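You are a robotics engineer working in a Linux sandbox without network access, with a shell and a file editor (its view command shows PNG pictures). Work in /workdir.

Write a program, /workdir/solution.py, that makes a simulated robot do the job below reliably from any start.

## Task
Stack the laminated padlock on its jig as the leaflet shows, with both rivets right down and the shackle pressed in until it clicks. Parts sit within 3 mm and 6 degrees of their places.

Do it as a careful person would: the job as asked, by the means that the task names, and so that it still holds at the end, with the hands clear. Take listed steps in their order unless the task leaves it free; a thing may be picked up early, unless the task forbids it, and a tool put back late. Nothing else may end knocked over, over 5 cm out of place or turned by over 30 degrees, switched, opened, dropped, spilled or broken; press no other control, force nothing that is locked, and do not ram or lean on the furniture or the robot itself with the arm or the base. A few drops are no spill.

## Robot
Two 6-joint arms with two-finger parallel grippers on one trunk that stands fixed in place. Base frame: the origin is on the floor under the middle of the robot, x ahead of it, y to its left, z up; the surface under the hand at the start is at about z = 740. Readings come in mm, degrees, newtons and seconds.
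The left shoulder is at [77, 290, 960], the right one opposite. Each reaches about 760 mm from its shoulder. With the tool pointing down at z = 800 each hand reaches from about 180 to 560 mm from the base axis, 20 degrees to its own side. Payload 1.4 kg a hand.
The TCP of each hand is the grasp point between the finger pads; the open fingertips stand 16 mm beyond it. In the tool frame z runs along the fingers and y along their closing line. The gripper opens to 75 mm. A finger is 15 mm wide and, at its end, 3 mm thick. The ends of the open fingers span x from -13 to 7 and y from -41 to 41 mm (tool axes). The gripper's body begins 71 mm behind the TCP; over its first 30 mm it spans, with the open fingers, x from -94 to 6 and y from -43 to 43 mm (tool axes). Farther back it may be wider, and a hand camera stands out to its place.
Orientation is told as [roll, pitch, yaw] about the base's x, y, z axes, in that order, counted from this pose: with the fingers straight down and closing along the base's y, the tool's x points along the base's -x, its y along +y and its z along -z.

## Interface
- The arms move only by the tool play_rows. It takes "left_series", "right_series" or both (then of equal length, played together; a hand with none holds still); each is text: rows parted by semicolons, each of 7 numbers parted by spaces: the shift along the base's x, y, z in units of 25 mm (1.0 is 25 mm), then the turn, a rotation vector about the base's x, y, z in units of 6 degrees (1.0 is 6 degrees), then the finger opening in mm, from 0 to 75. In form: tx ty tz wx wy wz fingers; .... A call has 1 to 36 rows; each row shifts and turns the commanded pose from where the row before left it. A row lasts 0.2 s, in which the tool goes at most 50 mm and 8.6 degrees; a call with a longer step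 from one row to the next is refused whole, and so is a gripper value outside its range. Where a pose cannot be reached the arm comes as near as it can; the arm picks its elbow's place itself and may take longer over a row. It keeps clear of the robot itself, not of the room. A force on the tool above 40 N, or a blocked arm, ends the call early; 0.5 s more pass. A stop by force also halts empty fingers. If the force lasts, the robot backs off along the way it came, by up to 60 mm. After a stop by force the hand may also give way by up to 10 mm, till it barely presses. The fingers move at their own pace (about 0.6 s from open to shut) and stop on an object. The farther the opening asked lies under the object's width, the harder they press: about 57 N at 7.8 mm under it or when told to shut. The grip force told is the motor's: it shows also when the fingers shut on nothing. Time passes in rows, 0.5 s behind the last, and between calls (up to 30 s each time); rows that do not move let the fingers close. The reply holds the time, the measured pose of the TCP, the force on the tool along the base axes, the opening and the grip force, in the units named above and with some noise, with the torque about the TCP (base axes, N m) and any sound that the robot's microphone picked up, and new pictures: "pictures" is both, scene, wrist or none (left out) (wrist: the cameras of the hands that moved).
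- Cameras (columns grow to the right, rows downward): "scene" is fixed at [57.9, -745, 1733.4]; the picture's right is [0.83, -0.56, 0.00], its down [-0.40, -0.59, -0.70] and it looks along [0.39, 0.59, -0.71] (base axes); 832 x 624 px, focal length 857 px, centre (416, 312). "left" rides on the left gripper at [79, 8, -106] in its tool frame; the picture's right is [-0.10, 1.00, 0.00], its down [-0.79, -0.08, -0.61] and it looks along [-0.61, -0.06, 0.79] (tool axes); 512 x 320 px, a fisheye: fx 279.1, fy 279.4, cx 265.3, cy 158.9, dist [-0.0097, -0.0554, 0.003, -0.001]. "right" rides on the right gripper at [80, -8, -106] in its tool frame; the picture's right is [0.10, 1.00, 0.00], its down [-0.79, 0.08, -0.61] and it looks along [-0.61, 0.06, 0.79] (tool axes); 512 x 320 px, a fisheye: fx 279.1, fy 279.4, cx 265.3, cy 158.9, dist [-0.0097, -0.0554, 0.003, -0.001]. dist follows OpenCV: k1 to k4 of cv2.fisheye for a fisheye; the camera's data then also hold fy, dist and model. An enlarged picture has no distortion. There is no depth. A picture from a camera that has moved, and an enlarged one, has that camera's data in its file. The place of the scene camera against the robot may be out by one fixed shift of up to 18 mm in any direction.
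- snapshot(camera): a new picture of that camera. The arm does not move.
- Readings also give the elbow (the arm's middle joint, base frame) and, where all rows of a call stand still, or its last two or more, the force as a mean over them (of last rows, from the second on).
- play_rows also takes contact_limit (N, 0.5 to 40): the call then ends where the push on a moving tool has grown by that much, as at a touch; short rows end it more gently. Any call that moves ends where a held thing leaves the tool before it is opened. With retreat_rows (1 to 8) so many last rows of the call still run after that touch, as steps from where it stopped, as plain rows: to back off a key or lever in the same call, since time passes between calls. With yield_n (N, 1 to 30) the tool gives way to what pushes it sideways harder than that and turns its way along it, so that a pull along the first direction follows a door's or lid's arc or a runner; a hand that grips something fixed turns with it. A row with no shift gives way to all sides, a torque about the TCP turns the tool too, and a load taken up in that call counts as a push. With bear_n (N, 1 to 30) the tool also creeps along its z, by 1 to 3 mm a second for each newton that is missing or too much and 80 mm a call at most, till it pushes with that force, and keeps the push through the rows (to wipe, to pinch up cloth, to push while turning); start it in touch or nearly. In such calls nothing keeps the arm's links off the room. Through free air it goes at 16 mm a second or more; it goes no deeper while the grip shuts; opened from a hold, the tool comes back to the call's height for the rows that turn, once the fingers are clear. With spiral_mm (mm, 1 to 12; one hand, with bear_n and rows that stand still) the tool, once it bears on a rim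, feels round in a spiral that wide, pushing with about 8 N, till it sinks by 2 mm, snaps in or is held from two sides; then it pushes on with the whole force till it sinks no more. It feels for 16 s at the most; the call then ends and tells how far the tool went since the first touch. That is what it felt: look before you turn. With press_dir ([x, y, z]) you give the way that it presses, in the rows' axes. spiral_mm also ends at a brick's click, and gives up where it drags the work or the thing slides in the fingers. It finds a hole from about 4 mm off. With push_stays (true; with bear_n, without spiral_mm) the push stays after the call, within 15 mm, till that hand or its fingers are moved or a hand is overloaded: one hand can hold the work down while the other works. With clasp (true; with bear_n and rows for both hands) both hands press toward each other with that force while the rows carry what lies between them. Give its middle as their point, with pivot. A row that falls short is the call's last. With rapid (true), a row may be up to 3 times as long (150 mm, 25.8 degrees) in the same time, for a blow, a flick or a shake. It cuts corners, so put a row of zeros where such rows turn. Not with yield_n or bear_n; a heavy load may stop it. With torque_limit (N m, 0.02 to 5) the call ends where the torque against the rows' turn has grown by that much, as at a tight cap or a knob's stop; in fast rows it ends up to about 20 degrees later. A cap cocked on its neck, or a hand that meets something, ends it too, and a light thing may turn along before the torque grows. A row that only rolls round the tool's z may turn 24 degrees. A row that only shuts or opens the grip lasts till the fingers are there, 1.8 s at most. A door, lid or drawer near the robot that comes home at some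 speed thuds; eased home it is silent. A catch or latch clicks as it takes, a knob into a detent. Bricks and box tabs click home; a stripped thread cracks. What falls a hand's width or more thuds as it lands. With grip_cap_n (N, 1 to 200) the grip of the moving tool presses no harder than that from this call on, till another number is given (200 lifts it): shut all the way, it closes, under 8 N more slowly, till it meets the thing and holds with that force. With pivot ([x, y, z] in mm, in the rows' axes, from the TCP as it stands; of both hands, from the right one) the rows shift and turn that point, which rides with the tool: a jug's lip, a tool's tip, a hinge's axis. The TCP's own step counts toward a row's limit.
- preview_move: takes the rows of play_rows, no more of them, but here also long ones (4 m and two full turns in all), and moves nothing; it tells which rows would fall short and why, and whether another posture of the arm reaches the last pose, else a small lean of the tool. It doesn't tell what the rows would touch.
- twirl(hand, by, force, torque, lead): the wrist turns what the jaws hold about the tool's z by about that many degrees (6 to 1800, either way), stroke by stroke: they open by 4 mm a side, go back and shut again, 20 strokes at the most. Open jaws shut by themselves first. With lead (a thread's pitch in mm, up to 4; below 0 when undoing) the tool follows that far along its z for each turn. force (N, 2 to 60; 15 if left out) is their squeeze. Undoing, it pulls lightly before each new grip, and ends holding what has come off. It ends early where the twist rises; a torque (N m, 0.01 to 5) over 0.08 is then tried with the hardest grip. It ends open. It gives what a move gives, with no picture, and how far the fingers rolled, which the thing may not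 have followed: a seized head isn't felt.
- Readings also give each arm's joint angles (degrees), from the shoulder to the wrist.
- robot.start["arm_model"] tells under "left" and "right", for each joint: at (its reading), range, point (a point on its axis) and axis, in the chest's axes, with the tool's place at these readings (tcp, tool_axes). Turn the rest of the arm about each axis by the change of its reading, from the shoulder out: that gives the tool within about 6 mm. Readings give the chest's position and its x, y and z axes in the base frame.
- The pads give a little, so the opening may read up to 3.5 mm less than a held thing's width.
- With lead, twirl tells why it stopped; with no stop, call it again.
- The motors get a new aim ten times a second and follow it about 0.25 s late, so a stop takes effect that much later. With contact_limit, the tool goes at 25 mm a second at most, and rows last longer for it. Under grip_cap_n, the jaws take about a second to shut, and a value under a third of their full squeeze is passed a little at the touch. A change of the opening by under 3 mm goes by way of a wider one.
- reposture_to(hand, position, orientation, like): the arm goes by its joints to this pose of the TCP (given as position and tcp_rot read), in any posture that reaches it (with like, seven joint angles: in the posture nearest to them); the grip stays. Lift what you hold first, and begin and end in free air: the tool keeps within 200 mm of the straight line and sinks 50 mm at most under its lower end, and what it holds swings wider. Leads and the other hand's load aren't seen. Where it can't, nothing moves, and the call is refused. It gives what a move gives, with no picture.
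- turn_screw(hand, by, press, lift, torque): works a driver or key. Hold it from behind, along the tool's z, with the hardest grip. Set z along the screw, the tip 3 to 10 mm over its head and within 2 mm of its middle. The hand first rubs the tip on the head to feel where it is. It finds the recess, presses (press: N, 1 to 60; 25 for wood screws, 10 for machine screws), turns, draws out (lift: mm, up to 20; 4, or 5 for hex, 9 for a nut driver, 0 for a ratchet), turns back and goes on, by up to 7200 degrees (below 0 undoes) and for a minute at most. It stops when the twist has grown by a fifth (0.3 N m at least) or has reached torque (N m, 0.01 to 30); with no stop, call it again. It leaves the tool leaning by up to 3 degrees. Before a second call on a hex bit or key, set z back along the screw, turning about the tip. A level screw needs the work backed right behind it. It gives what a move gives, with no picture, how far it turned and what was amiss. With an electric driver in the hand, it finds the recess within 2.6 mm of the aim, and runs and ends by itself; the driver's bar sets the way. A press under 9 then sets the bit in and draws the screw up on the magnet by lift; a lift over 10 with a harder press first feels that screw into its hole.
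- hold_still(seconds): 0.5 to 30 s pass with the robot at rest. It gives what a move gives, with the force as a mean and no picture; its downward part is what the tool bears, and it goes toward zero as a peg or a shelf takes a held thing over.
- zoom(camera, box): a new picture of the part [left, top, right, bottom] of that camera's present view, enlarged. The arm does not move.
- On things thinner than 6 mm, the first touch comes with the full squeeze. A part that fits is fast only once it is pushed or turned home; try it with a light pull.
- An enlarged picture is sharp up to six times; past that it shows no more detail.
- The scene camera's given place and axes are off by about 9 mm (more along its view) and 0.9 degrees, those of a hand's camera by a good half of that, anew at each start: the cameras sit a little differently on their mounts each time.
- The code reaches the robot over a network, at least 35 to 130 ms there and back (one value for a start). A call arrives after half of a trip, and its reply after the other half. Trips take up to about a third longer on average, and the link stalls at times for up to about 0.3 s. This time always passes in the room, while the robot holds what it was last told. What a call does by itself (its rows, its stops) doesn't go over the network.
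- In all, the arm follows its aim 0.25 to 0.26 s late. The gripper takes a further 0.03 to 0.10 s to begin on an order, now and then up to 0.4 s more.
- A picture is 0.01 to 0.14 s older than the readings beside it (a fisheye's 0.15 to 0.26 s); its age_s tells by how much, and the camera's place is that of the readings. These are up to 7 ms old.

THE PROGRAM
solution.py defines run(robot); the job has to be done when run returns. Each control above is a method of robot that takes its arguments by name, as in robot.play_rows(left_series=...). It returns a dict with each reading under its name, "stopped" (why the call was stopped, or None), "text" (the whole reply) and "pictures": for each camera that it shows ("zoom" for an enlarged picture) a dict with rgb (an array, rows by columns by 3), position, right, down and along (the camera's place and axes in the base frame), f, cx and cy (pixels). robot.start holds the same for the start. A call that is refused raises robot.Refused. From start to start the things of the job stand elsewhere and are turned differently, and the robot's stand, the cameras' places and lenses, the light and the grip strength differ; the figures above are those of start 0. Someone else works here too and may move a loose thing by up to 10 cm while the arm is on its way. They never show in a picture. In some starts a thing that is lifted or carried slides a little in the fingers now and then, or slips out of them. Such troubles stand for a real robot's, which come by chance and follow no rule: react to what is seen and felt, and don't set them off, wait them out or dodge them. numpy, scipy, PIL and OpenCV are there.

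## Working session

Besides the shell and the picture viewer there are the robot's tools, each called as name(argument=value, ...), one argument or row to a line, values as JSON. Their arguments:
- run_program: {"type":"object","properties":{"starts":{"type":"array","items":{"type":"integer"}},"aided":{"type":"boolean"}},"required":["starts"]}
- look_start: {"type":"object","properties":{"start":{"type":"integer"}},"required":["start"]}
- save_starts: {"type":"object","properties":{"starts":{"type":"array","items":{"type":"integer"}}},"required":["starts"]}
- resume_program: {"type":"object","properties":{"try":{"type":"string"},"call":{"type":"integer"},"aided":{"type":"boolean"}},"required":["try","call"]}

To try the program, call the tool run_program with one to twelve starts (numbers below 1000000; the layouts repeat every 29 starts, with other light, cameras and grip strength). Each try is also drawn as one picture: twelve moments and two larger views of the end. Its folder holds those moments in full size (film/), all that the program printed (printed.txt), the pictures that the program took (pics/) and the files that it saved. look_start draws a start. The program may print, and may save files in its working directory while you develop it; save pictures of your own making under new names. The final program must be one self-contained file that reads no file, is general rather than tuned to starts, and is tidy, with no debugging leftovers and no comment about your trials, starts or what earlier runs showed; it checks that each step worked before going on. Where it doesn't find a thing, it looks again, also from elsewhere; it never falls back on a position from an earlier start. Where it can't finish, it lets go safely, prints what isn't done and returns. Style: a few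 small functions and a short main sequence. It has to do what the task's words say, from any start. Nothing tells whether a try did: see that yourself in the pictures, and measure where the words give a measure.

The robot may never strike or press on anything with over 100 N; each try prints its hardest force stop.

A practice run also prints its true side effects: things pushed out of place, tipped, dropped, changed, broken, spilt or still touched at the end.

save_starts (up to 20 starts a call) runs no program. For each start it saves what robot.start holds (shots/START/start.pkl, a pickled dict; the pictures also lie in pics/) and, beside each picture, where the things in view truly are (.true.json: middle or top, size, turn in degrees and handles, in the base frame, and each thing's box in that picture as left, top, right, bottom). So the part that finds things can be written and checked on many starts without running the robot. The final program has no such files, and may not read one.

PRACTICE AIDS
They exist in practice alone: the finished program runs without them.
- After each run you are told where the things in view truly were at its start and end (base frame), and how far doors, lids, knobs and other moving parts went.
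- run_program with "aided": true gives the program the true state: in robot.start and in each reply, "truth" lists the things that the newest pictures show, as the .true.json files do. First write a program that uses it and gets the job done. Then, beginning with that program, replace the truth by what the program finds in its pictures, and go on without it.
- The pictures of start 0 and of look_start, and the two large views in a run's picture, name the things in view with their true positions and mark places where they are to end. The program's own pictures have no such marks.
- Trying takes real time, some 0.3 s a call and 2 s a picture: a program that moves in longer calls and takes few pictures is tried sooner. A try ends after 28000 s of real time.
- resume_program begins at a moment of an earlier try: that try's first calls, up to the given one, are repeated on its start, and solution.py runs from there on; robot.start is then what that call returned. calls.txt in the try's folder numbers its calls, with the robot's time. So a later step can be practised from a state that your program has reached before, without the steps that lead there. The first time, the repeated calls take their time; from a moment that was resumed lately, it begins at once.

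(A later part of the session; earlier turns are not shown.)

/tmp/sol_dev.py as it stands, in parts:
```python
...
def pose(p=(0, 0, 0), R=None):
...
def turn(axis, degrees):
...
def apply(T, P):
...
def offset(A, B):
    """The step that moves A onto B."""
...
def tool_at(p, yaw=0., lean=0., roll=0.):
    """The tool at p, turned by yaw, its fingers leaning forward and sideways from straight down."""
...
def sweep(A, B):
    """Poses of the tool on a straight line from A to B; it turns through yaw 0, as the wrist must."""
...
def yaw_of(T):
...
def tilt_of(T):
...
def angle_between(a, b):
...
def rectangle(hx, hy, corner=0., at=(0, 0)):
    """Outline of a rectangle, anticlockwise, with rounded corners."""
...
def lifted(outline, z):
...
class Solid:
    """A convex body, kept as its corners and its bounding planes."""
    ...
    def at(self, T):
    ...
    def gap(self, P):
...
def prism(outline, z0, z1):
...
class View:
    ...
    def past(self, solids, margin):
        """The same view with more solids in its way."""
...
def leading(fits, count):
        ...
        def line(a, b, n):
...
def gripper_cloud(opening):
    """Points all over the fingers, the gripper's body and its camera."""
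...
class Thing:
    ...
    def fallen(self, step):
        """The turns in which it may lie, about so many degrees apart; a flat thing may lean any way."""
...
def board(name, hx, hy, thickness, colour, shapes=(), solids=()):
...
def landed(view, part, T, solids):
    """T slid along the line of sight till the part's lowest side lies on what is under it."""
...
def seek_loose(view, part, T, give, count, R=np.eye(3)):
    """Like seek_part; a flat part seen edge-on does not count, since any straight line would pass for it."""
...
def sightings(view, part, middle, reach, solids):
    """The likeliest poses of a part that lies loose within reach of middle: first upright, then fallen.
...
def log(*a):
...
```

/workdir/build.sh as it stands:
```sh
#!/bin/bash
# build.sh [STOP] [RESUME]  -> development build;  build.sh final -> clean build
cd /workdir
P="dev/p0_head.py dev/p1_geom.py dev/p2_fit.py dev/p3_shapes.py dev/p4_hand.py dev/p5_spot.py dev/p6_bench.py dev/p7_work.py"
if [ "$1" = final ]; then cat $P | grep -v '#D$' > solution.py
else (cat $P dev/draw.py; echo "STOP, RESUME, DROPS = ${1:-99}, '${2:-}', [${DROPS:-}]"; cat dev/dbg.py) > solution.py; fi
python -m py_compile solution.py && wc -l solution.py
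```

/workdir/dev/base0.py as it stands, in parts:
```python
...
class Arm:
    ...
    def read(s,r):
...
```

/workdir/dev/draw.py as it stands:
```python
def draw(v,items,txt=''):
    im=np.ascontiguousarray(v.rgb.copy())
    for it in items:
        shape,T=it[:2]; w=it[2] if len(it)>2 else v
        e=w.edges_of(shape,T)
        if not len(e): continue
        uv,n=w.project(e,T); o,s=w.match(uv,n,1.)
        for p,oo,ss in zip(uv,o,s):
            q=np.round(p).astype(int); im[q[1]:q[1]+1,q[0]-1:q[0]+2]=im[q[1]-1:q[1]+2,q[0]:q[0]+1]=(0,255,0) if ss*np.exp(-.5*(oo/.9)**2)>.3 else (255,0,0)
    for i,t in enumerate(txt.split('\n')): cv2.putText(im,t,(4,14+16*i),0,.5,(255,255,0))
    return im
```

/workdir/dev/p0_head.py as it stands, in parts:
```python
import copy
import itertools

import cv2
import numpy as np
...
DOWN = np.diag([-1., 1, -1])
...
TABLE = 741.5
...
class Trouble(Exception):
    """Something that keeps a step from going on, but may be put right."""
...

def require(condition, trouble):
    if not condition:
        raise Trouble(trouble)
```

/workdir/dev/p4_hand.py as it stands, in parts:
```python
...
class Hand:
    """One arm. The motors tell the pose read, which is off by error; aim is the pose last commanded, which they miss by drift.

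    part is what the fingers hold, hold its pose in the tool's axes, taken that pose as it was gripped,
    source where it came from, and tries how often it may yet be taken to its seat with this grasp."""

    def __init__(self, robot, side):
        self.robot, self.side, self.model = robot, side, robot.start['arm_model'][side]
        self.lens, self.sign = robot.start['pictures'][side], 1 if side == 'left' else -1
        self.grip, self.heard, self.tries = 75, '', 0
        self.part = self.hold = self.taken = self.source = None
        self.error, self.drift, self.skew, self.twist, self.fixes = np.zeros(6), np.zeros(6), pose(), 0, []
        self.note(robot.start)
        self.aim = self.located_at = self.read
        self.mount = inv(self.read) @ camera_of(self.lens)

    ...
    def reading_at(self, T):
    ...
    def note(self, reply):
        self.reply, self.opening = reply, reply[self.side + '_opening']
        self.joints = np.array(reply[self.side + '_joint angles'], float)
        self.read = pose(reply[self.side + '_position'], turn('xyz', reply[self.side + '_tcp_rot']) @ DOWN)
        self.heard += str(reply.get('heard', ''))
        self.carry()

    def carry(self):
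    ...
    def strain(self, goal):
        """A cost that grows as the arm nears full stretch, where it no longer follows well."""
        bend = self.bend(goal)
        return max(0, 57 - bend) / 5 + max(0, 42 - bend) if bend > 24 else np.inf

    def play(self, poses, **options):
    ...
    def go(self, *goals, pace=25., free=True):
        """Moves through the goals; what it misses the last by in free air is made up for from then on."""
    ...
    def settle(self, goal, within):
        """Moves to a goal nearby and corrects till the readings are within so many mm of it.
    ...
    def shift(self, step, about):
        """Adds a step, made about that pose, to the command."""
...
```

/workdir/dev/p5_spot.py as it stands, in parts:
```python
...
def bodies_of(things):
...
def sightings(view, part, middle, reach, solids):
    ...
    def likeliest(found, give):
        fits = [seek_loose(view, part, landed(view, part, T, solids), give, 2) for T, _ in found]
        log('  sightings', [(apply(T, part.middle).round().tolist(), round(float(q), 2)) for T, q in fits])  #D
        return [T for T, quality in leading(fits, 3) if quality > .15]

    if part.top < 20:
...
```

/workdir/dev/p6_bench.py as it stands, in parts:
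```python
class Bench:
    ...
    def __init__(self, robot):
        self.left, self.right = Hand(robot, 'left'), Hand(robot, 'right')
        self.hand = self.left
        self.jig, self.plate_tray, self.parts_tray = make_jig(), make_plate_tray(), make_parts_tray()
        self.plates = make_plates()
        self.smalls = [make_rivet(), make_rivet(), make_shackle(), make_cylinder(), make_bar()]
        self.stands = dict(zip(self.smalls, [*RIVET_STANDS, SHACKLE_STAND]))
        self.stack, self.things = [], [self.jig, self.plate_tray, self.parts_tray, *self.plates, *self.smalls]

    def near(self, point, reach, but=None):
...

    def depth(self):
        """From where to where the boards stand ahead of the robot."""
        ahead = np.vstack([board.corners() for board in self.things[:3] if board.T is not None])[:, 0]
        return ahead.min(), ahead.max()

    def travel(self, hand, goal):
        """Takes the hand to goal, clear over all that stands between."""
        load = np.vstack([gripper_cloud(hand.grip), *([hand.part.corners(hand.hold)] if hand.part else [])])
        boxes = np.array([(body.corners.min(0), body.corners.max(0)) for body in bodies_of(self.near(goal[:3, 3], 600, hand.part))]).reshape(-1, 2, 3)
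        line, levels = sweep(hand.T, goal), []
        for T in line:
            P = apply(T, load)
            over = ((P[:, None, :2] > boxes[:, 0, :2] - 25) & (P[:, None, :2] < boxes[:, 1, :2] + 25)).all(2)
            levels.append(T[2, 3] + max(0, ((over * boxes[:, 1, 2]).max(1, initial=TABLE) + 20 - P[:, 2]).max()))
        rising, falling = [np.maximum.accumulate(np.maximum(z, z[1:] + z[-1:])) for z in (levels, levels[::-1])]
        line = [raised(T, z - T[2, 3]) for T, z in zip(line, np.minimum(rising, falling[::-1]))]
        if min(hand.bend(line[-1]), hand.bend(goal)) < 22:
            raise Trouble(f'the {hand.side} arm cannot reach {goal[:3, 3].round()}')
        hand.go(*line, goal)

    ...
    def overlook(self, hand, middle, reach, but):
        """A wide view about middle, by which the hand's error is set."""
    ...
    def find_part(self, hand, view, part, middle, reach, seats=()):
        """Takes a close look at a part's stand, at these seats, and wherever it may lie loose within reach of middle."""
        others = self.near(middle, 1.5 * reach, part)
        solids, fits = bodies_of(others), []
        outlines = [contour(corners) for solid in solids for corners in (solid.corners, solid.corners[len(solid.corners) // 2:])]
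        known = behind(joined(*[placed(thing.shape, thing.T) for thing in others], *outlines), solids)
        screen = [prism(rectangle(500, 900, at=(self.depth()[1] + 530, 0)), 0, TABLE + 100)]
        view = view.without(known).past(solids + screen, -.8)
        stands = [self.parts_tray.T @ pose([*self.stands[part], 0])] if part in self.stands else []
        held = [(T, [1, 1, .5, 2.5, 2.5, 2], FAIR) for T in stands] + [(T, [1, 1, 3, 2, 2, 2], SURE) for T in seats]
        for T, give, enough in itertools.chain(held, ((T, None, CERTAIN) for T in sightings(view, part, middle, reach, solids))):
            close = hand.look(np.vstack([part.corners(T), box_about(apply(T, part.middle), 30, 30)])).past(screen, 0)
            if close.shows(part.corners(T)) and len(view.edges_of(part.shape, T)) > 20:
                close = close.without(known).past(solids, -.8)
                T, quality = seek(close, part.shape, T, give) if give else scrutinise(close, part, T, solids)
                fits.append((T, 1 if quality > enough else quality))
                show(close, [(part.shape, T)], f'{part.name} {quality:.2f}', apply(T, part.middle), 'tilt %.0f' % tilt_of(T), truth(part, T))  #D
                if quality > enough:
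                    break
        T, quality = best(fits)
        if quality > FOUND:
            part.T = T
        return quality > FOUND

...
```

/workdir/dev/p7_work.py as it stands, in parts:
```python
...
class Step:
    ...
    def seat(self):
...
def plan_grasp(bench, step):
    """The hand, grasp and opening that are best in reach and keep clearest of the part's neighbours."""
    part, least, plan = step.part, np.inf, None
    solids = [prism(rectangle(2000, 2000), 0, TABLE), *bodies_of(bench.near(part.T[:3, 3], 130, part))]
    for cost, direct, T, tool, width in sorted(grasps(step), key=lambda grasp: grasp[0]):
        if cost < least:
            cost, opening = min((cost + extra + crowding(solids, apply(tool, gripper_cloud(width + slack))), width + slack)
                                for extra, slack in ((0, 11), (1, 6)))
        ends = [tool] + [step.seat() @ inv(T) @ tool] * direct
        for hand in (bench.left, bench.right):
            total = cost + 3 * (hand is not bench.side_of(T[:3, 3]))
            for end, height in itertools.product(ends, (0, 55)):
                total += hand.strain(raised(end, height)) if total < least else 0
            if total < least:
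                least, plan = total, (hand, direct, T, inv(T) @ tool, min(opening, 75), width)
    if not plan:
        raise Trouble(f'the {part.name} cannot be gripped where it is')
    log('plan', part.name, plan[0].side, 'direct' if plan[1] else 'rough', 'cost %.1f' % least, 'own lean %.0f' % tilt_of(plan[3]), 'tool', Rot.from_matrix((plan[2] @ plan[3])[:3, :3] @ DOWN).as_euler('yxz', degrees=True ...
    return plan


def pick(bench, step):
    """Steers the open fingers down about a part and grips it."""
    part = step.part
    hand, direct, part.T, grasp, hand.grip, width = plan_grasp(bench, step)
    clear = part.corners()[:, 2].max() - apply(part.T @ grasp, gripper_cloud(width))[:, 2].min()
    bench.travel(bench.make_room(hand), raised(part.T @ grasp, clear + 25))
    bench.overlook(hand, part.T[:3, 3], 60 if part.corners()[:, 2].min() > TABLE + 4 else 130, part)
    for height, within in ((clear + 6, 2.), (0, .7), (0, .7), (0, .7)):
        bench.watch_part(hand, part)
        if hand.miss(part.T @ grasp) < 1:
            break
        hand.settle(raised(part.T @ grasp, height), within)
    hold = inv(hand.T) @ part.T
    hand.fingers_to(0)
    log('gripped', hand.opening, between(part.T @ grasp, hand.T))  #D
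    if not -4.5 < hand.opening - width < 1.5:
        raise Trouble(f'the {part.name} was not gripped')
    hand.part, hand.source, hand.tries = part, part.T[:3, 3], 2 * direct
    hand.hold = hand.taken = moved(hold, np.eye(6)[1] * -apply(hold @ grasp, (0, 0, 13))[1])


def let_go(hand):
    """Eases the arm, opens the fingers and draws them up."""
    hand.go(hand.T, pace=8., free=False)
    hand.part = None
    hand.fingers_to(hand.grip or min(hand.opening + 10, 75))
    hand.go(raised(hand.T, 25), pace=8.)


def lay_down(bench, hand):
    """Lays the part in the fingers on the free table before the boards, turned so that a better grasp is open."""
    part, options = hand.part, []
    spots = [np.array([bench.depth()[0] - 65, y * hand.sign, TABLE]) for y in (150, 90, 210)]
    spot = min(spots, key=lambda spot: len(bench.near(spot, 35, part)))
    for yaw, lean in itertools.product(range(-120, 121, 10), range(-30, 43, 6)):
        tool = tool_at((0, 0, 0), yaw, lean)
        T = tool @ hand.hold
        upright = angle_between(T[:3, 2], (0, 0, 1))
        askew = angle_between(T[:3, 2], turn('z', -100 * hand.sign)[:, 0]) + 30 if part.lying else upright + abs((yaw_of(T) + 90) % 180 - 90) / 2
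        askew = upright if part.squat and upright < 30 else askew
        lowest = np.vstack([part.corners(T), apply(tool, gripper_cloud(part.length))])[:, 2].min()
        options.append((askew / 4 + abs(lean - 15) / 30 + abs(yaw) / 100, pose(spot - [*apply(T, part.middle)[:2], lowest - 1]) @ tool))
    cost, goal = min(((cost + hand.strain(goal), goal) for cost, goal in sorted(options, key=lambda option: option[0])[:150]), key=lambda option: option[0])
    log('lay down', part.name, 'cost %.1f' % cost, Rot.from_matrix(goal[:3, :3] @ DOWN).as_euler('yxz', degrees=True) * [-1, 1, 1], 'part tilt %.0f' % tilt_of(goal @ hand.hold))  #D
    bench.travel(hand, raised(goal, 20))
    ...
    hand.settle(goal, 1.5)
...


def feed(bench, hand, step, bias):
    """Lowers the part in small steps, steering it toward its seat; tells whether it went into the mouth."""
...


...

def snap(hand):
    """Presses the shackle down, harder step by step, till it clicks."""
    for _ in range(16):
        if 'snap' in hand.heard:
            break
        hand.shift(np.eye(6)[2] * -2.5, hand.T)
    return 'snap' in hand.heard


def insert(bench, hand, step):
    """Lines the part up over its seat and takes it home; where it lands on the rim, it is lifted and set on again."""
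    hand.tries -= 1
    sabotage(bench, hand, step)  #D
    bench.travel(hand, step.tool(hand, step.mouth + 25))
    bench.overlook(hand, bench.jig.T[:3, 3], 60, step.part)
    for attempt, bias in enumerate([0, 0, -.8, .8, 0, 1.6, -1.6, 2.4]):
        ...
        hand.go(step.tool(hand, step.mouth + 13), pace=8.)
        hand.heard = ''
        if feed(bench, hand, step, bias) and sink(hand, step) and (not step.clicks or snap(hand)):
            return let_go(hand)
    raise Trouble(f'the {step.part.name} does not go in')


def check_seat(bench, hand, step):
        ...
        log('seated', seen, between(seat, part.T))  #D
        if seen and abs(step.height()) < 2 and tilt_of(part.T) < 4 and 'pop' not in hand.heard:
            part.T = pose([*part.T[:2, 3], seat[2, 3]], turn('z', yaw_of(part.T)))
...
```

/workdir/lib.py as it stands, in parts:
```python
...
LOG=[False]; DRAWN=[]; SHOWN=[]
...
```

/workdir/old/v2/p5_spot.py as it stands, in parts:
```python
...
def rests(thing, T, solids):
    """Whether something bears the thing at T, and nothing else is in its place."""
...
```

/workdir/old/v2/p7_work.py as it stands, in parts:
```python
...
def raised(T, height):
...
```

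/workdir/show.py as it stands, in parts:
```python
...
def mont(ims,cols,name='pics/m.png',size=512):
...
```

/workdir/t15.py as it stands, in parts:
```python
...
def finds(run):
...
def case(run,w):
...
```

View /workdir/pics/m.png

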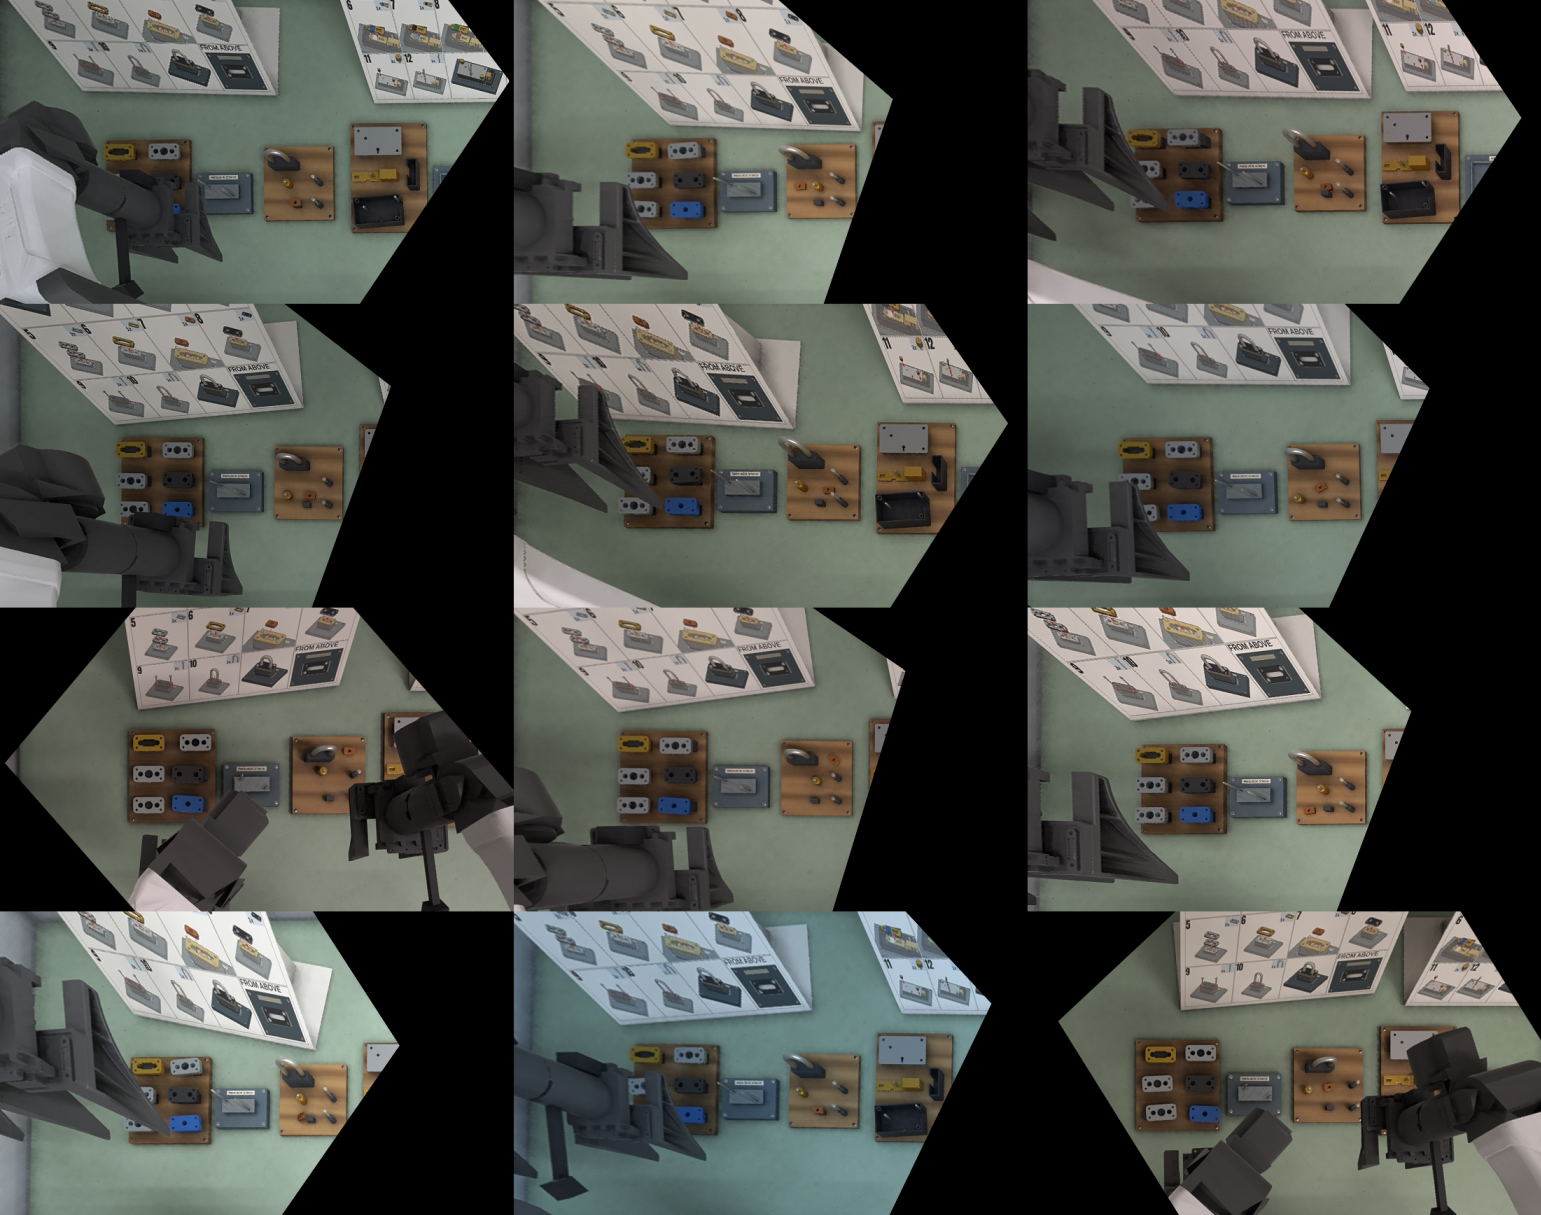

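```bash
cd /workdir && mkdir -p old/v3c && cp -r dev old/v3c/ && python - <<'E'
import re
def sub(f,a,b,n=1):
    s=open(f).read(); assert s.count(a)>=1,(f,a); open(f,'w').write(s.replace(a,b) if n==0 else s.replace(a,b,n))
f='dev/p0_head.py'
sub(f,"import itertools\n","import itertools\nimport re\n")
sub(f,'''

def require(condition, trouble):''','''

def require(condition, trouble):''')
f='dev/p4_hand.py'
sub(f,'''    source where it came from, and tries how often it may yet be taken to its seat with this grasp."""

    def __init__(self, robot, side):''','''    source where it came from, and tries how often it may yet be taken to its seat with this grasp.
    sounds lists the catch's snaps and pops; both hands share it."""

    def __init__(self, robot, side, sounds):''')
sub(f,"self.grip, self.heard, self.tries = 75, '', 0","self.grip, self.sounds, self.tries = 75, sounds, 0")
sub(f,"        self.heard += str(reply.get('heard', ''))\n        self.carry()\n","""        self.sounds += re.findall('snap|pop', str(reply.get('heard')))
        self.carry()

    def clicked(self):
        return self.sounds[-1:] == ['snap']
""")
sub(f,'''        """A cost that grows as the arm nears full stretch, where it no longer follows well."""
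        bend = self.bend(goal)
        return max(0, 57 - bend) / 5 + max(0, 42 - bend) if bend > 24 else np.inf
''','''        """A cost that grows as the wrist nears the trunk, or the arm its full stretch, where it no longer follows well."""
        bend, wrist = min(self.bend(raised(goal, height)) for height in (0, 55)), apply(self.reading_at(goal), (0, 0, -186))
        return max(0, 57 - bend) / 2.5 + 2 * max(0, 42 - bend) + max(0, 240 - wrist[0]) / 2 if bend > 24 else np.inf
''')
f='dev/p6_bench.py'
sub(f,"        self.left, self.right = Hand(robot, 'left'), Hand(robot, 'right')\n","        sounds = []\n        self.left, self.right = Hand(robot, 'left', sounds), Hand(robot, 'right', sounds)\n")
sub(f,'''    def depth(self):
        """From where to where the boards stand ahead of the robot."""
        ahead = np.vstack([board.corners() for board in self.things[:3] if board.T is not None])[:, 0]
        return ahead.min(), ahead.max()
''','''    def extent(self):
        """The least and the greatest corner of the boards, in the jig's axes."""
        corners = apply(inv(self.jig.T), np.vstack([board.corners() for board in self.things[:3] if board.T is not None]))
        return corners.min(0), corners.max(0)

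    def surroundings(self):
        """Solids that stand for the leaflet's easel behind the boards and for the other kit to their right."""
        (near, right, table), (far, _, _) = self.extent()
        easel = Solid([(far + 8 + x, y, table + z) for x, z in ((0, 0), (400, 0), (150, 260)) for y in (-900, 900)])
        kit = prism(rectangle(200, 200, at=(near + 175, right - 230)), table, table + 35)
        return [solid.at(self.jig.T) for solid in (easel, kit)]
''')
sub(f,"        screen = [prism(rectangle(500, 900, at=(self.depth()[1] + 530, 0)), 0, TABLE + 100)]\n","        screen = self.surroundings()\n")
sub(f,'''        if min(hand.bend(line[-1]), hand.bend(goal)) < 22:
            raise Trouble(f'the {hand.side} arm cannot reach {goal[:3, 3].round()}')
''','''        require(min(hand.bend(line[-1]), hand.bend(goal)) > 22, f'the {hand.side} arm cannot reach {goal[:3, 3].round()}')
''')
f='dev/p7_work.py'
sub(f,"*bodies_of(bench.near(part.T[:3, 3], 130, part))]\n","*bench.surroundings(), *bodies_of(bench.near(part.T[:3, 3], 130, part))]\n")
sub(f,'''        ends = [tool] + [step.seat() @ inv(T) @ tool] * direct
''','''        way = sweep(tool, step.seat() @ inv(T) @ tool) if direct and cost < least else [tool]
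''')
sub(f,'''            for end, height in itertools.product(ends, (0, 55)):
                total += hand.strain(raised(end, height)) if total < least else 0
''','''            for k, share in ((0, 1), (-1, direct), (len(way) // 2, direct / 5)):
                total += share * hand.strain(way[k]) if share and total < least else 0
''')
sub(f,'''def let_go(hand):
    """Eases the arm, opens the fingers and draws them up."""
    hand.go(hand.T, pace=8., free=False)''','''def let_go(hand, press=0):
    """Eases the arm till it aims only press mm too low, opens the fingers and draws them up."""
    hand.go(raised(hand.T, -press), pace=8., free=False)''')
s=open(f).read()
a=s.index('def lay_down'); b=s.index('def feed')
s=s[:a]+'''def rests(hand):
    """The ways to put the held part down so that a better grasp is open: cost and the tool's pose from the spot."""
    part = hand.part
    for yaw, lean in itertools.product(range(-120, 121, 10), range(-30, 55, 6)):
        tool = tool_at((0, 0, 0), yaw, lean)
        T = tool @ hand.hold
        upright = angle_between(T[:3, 2], (0, 0, 1))
        askew = angle_between(T[:3, 2], turn('z', -100 * hand.sign)[:, 0]) + 30 if part.lying else upright + abs((yaw_of(T) + 90) % 180 - 90) / 2
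        askew = upright if part.squat and upright < 30 else askew
        lowest = np.vstack([part.corners(T), apply(tool, gripper_cloud(part.length))])[:, 2].min()
        yield askew / 4 + abs(lean - 15) / 30 + abs(yaw) / 100, pose(-np.array([*apply(T, part.middle)[:2], lowest - 1])) @ tool


def lay_down(bench, hand):
    """Lays the part in the fingers on the free table before the boards."""
    (near, _, table), _ = bench.extent()
    spots, least, plan = apply(bench.jig.T, [(near - 55, y * hand.sign + 40, table) for y in (150, 90, 210)]), np.inf, None
    for (cost, tool), spot in itertools.product(sorted(rests(hand), key=lambda rest: rest[0]), spots):
        cost += hand.strain(pose(spot) @ tool) if cost < least else 0
        if cost < least:
            least, plan = cost - .5, (spot, pose(spot) @ tool)
    require(plan, f'there is no place for the {hand.part.name}')
    spot, goal = plan
    log('lay down', hand.part.name, 'cost %.1f' % least, spot, Rot.from_matrix(goal[:3, :3] @ DOWN).as_euler('yxz', degrees=True) * [-1, 1, 1], 'part tilt %.0f' % tilt_of(goal @ hand.hold))  #D
    bench.travel(hand, raised(goal, 20))
    bench.overlook(hand, spot, 130, hand.part)
    hand.settle(goal, 1.5)
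    let_go(hand)


'''+s[b:]
open(f,'w').write(s)
sub(f,'''def snap(hand):
    """Presses the shackle down, harder step by step, till it clicks."""
    for _ in range(16):
        if 'snap' in hand.heard:
            break
        hand.shift(np.eye(6)[2] * -2.5, hand.T)
    return 'snap' in hand.heard
''','''def snap(hand, step):
    """Presses the shackle down, harder step by step, till it clicks."""
    for _ in range(16):
        if not hand.clicked():
            hand.shift(np.r_[.3 * offset(step.part.T, step.seat())[:2], -2.5, 0, 0, 0], hand.T)
    return hand.clicked()
''')
sub(f,'''    hand.tries -= 1
''','''    hand.tries -= 1
    if step.clicks and norm(offset(step.part.T, step.seat())[:3]) < 8 and snap(hand, step):
        return let_go(hand, 4)
''')
sub(f,"        hand.heard = ''\n","")
sub(f,"(not step.clicks or snap(hand)):\n            return let_go(hand)","(not step.clicks or snap(hand, step)):\n            return let_go(hand, 4 * step.clicks)")
sub(f,"and 'pop' not in hand.heard:","and (hand.clicked() or not step.clicks):")
sub(f,'''    if not plan:
        raise Trouble(f'the {part.name} cannot be gripped where it is')
''','''    require(plan, f'the {part.name} cannot be gripped where it is')
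''')
sub(f,'''    if not -4.5 < hand.opening - width < 1.5:
        raise Trouble(f'the {part.name} was not gripped')
''','''    require(-4.5 < hand.opening - width < 1.5, f'the {part.name} was not gripped')
''')
f='dev/p5_spot.py'
sub(f,'''        return [T for T, quality in leading(fits, 3) if quality > .15]
''','''        poses = [T for T, quality in leading(fits, 8) if quality > .15]
        return [T for k, T in enumerate(poses) if all(norm(part.corners(T) - part.corners(U), axis=1).mean() > 3 for U in poses[:k])][:3]
''')
E
grep -n "depth()\|heard" dev/p*.py; cat t12.py | head -30
```

```text
dev/p4_hand.py:38:        self.sounds += re.findall('snap|pop', str(reply.get('heard')))
from lib import *
LOG[0]=True
for run in sys.argv[1:]:
    W=watches(run); seen=set()
    for w in W:
        if w['name']=='watch_part' and w['part'] not in seen:
            seen.add(w['part']); b,h,p,f=restore(run,w); st=[s for s in leaflet(b) if s.part is p][0]
            t=time.time(); plan_grasp(b,st); print('    %.1fs'%(time.time()-t))
```

```bash
cd /workdir && export OMP_NUM_THREADS=1 && python t12.py 027_start30 | sed -E 's/ +/ /g' | paste - - | cut -c1-130; grep -h "plan " runs/027_start30/log.txt | sed -E 's/ +/ /g' | cut -c1-110; cat > t22.py <<'E'
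# offline: lay-down plans and search candidates of recorded runs
from lib import *
import t15
LOG[0]=False
ims=[]
for run,pics in (('028_start12',[152,155,161,167,217]),):
    for w in t15.finds(run):
        if w['pic'] in pics: ims.append(t15.case(run,w))
mont(ims,3,size=600)
E
python t22.py
```

```text
plan keyhole plate left direct cost 1.3 own lean 31 tool [30. 1.21 -1.43] open 75.0 foot -1.0	 0.2s
plan core plate left direct cost 1.0 own lean 26 tool [25. -1.11 -5.82] open 75.0 foot -1.0	 0.1s
plan lock cylinder right direct cost 0.0 own lean 20 tool [20. -0. 0.42] open 26.8 foot 7.0	 0.1s
plan core plate left direct cost 1.3 own lean 30 tool [30. 1.03 2.73] open 75.0 foot -1.0	 0.2s
plan core plate left direct cost 1.1 own lean 30 tool [30. -0. -2.03] open 75.0 foot -1.0	 0.2s
plan latch plate left direct cost 1.1 own lean 30 tool [30. 0. -2.13] open 75.0 foot -1.0	 0.3s
plan locking bar right direct cost 0.0 own lean 20 tool [20. -0. 0.14] open 33.9 foot 1.2	 0.0s
plan shackle plate left direct cost 1.3 own lean 31 tool [30. 1.09 -0.05] open 75.0 foot -1.0	 0.1s
plan rivet right direct cost 0.6 own lean 25 tool [25. -0.06 -1.68] open 19.2 foot 29.0	 0.2s
plan rivet right direct cost 0.1 own lean 20 tool [20. -0.06 -1.72] open 19.2 foot 29.0	 0.1s
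plan shackle right direct cost 0.5 own lean 20 tool [20. 2.38 -2.03] open 54.4 foot 34.0	 0.1s
[35] plan keyhole plate left direct cost 1.1 own lean 26 tool [25.00 1.21 -1.43] open 75.0 foot -1.0
[63] plan core plate left direct cost 1.5 own lean 31 tool [30.00 -1.11 -5.82] open 75.0 foot -1.0
[100] plan lock cylinder right direct cost 0.0 own lean 20 tool [20.00 -0.00 0.42] open 26.8 foot 7.0
[137] plan core plate left direct cost 1.5 own lean 30 tool [30.00 1.03 2.73] open 75.0 foot -1.0
[170] plan core plate left direct cost 1.1 own lean 30 tool [30.00 -0.00 -2.03] open 75.0 foot -1.0
[212] plan latch plate left direct cost 1.2 own lean 30 tool [30.00 0.00 -2.13] open 75.0 foot -1.0
[260] plan locking bar right direct cost 0.0 own lean 20 tool [20.00 -0.00 0.14] open 33.9 foot 1.2
[304] plan shackle plate left direct cost 1.3 own lean 31 tool [30.00 1.09 -0.05] open 75.0 foot -1.0
[342] plan rivet right direct cost 0.5 own lean 20 tool [20.00 -0.06 -1.68] open 19.2 foot 29.0
[386] plan rivet right direct cost 0.1 own lean 20 tool [20.00 -0.06 -1.72] open 19.2 foot 29.0
[418] plan shackle right direct cost 0.6 own lean 20 tool [20.00 2.38 -2.03] open 54.4 foot 34.0
028_start12 152 rivet True 10s ['0.12', '0.59', '0.70'] [ 641. -249.  757.] tilt 86
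028_start12 155 rivet True 11s ['0.09', '0.59', '0.62', '0.59'] [ 641. -194.  762.] tilt 86
028_start12 161 rivet True 9s ['0.23', '0.55', '0.44', '0.48'] [ 561. -337.  775.] tilt 86
028_start12 167 rivet True 9s ['0.20', '0.55', '0.45', '0.39'] [ 637. -262.  757.] tilt 80
028_start12 217 rivet True 9s ['0.07', '0.65'] [ 514. -320.  751.] tilt 86
```

```bash
cd /workdir && export OMP_NUM_THREADS=1 && cat > ed.py <<'E'
def sub(f,a,b,n=1):
    f='dev/'+f+'.py' if '/' not in f else f
    s=open(f).read(); assert s.count(a)>=1,(f,a); open(f,'w').write(s.replace(a,b) if n==0 else s.replace(a,b,n))
E
python - <<'E'
from ed import sub
sub('p5_spot','''def sightings(view, part, middle, reach, solids):
    """The likeliest poses of a part that lies loose within reach of middle: first upright, then fallen.
''','''def sightings(view, part, middle, reach, solids, screen):
    """The likeliest poses of a part that lies loose within reach of middle, short of the screen: first upright, then fallen.
''')
sub('p5_spot','''        fits = [seek_loose(view, part, landed(view, part, T, solids), give, 2) for T, _ in found]
''','''        poses = [landed(view, part, T, solids) for T, _ in found]
        poses = [T for T in poses if all(solid.gap(lifted([apply(T, part.middle)[:2]], TABLE + 1)) > 0 for solid in screen)]
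        fits = [seek_loose(view, part, T, give, 2) for T in poses]
''')
sub('p6_bench',"sightings(view, part, middle, reach, solids)","sightings(view, part, middle, reach, solids, screen)")
sub('p6_bench',", 30, 30)])).past(screen, 0)",", 30, 30)]))")
E
sed -i 's/LOG\[0\]=False/LOG[0]=len(sys.argv)>1/' t22.py; python t22.py 1 | grep -v scrut | sed -E 's/ +/ /g; s/\.0//g' | cut -c1-500
```

```text
PIC rivet 0.12 [ 476.57 -260.23 764.98] tilt 1 
 sightings [([451, -151, 751], 0.3), ([457, -115, 745], 0.26), ([456, -115, 745], 0.27), ([452, -116, 745], 0.17), ([441, -119, 745], 0.13), ([481, -118, 745], 0.5), ([486, -130, 745], 0.4), ([472, -115, 745], 0.44), ([481, -118, 745], 0.5), ([475, -124, 745], 0.46), ([486, -130, 745], 0.4), ([528, -152, 751], 0.32), ([562, -132, 745], 0.28), ([563, -137, 745], 0.37)]
PIC rivet 0.52 [ 476.46 -118.56 751.94] tilt 64 
PIC rivet 0.51 [ 476.45 -118.54 751.94] tilt 64 
PIC rivet 0.44 [ 471.94 -114.9 744.65] tilt 86 
028_start12 152 rivet True 11s ['0.12', '0.52', '0.51', '0.44'] [ 476. -119. 752.] tilt 64
PIC rivet 09 [ 476.87 -260.29 765. ] tilt 1 
 sightings [([441, -270, 745], 0.1), ([441, -224, 745], 06), ([441, -293, 749], 0.12), ([453, -115, 745], 0.16), ([452, -153, 751], 0.14), ([441, -152, 745], 0.1), ([462, -115, 745], 0.18), ([459, -83, 745], 0.19), ([439, -95, 745], 0.1), ([561, -305, 745], 05), ([545, -323, 745], 0), ([481, -117, 745], 0.5), ([480, -140, 746], 0.33), ([475, -124, 745], 0.47), ([481, -117, 745], 0.5), ([479, -141, 746], 0.35), ([488, -136, 745], 0.3)]
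PIC rivet 0.51 [ 480.48 -116.82 744.65] tilt 86 
PIC rivet 0.47 [ 474.8 -123.79 744.65] tilt 86 
PIC rivet 0.35 [ 478.66 -140.89 746.45] tilt 86 
028_start12 155 rivet True 11s ['09', '0.51', '0.47', '0.35'] [ 480. -117. 745.] tilt 86
PIC rivet 0.23 [ 475.24 -260.62 764.89] tilt 3 
 sightings [([597, -303, 745], 01), ([607, -305, 745], 04), ([536, -264, 751], 0.21), ([519, -235, 751], 0.2), ([518, -257, 751], 0.2), ([545, -148, 751], 06), ([557, -182, 769], 07), ([532, -113, 745], 09)]
PIC rivet 0.21 [ 535.73 -264.31 751.25] tilt 86 
PIC rivet 0.20 [ 518.58 -235.44 751.25] tilt 86 
PIC rivet 0.20 [ 518.34 -257.31 751.25] tilt 86 
028_start12 161 rivet False 9s ['0.23', '0.21', '0.20', '0.20'] [ 644. -253. 747.] tilt 86
PIC rivet 0.20 [ 4755 -258.97 764.84] tilt 4 
 sightings [([517, -254, 751], 0.2), ([513, -263, 757], 0.24), ([523, -264, 763], 0.21), ([511, -131, 745], 0.19), ([560, -131, 745], 0.24), ([520, -131, 745], 0.21), ([596, -153, 751], 0.26)]
PIC rivet 0.26 [ 595.99 -153.22 751.25] tilt 86 
PIC rivet 0.26 [ 559.57 -131.29 744.65] tilt 86 
PIC rivet 0.24 [ 513.24 -263.33 756.65] tilt 86 
028_start12 167 rivet False 9s ['0.20', '0.26', '0.26', '0.24'] [ 648. -253. 748.] tilt 81
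PIC rivet 07 [ 476.82 -260.21 765. ] tilt 0 
 sightings [([259, -238, 745], 09), ([262, -247, 745], 0.1), ([286, -226, 745], 07), ([259, -112, 745], 06), ([251, -103, 745], 08), ([273, -113, 745], 06), ([300, -29, 745], 09), ([251, -95, 745], 09), ([252, -93, 745], 08), ([443, -306, 745], 01), ([365, -149, 745], 0.45), ([346, -137, 745], 0.33), ([359, -119, 745], 0.23), ([317, -53, 745], 07), ([324, -51, 745], 06), ([307, -23, 745], 09), ([489, -151, 751], 0.38), ([494, -151, 751], 0.36), ([516, -151, 751], 0.32), ([466, -116, 745], 0.25),
PIC rivet 0.51 [ 362.35 -149.15 749.67] tilt 64 
PIC rivet 0.38 [ 488.76 -150.94 751.25] tilt 86 
PIC rivet 0.35 [ 4944 -150.91 751.25] tilt 86 
028_start12 217 rivet True 11s ['07', '0.51', '0.38', '0.35'] [ 362. -149. 750.] tilt 64
```

```bash
cd /workdir && DROPS=9,11,12,13 ./build.sh
```

```text
1434 solution.py
```

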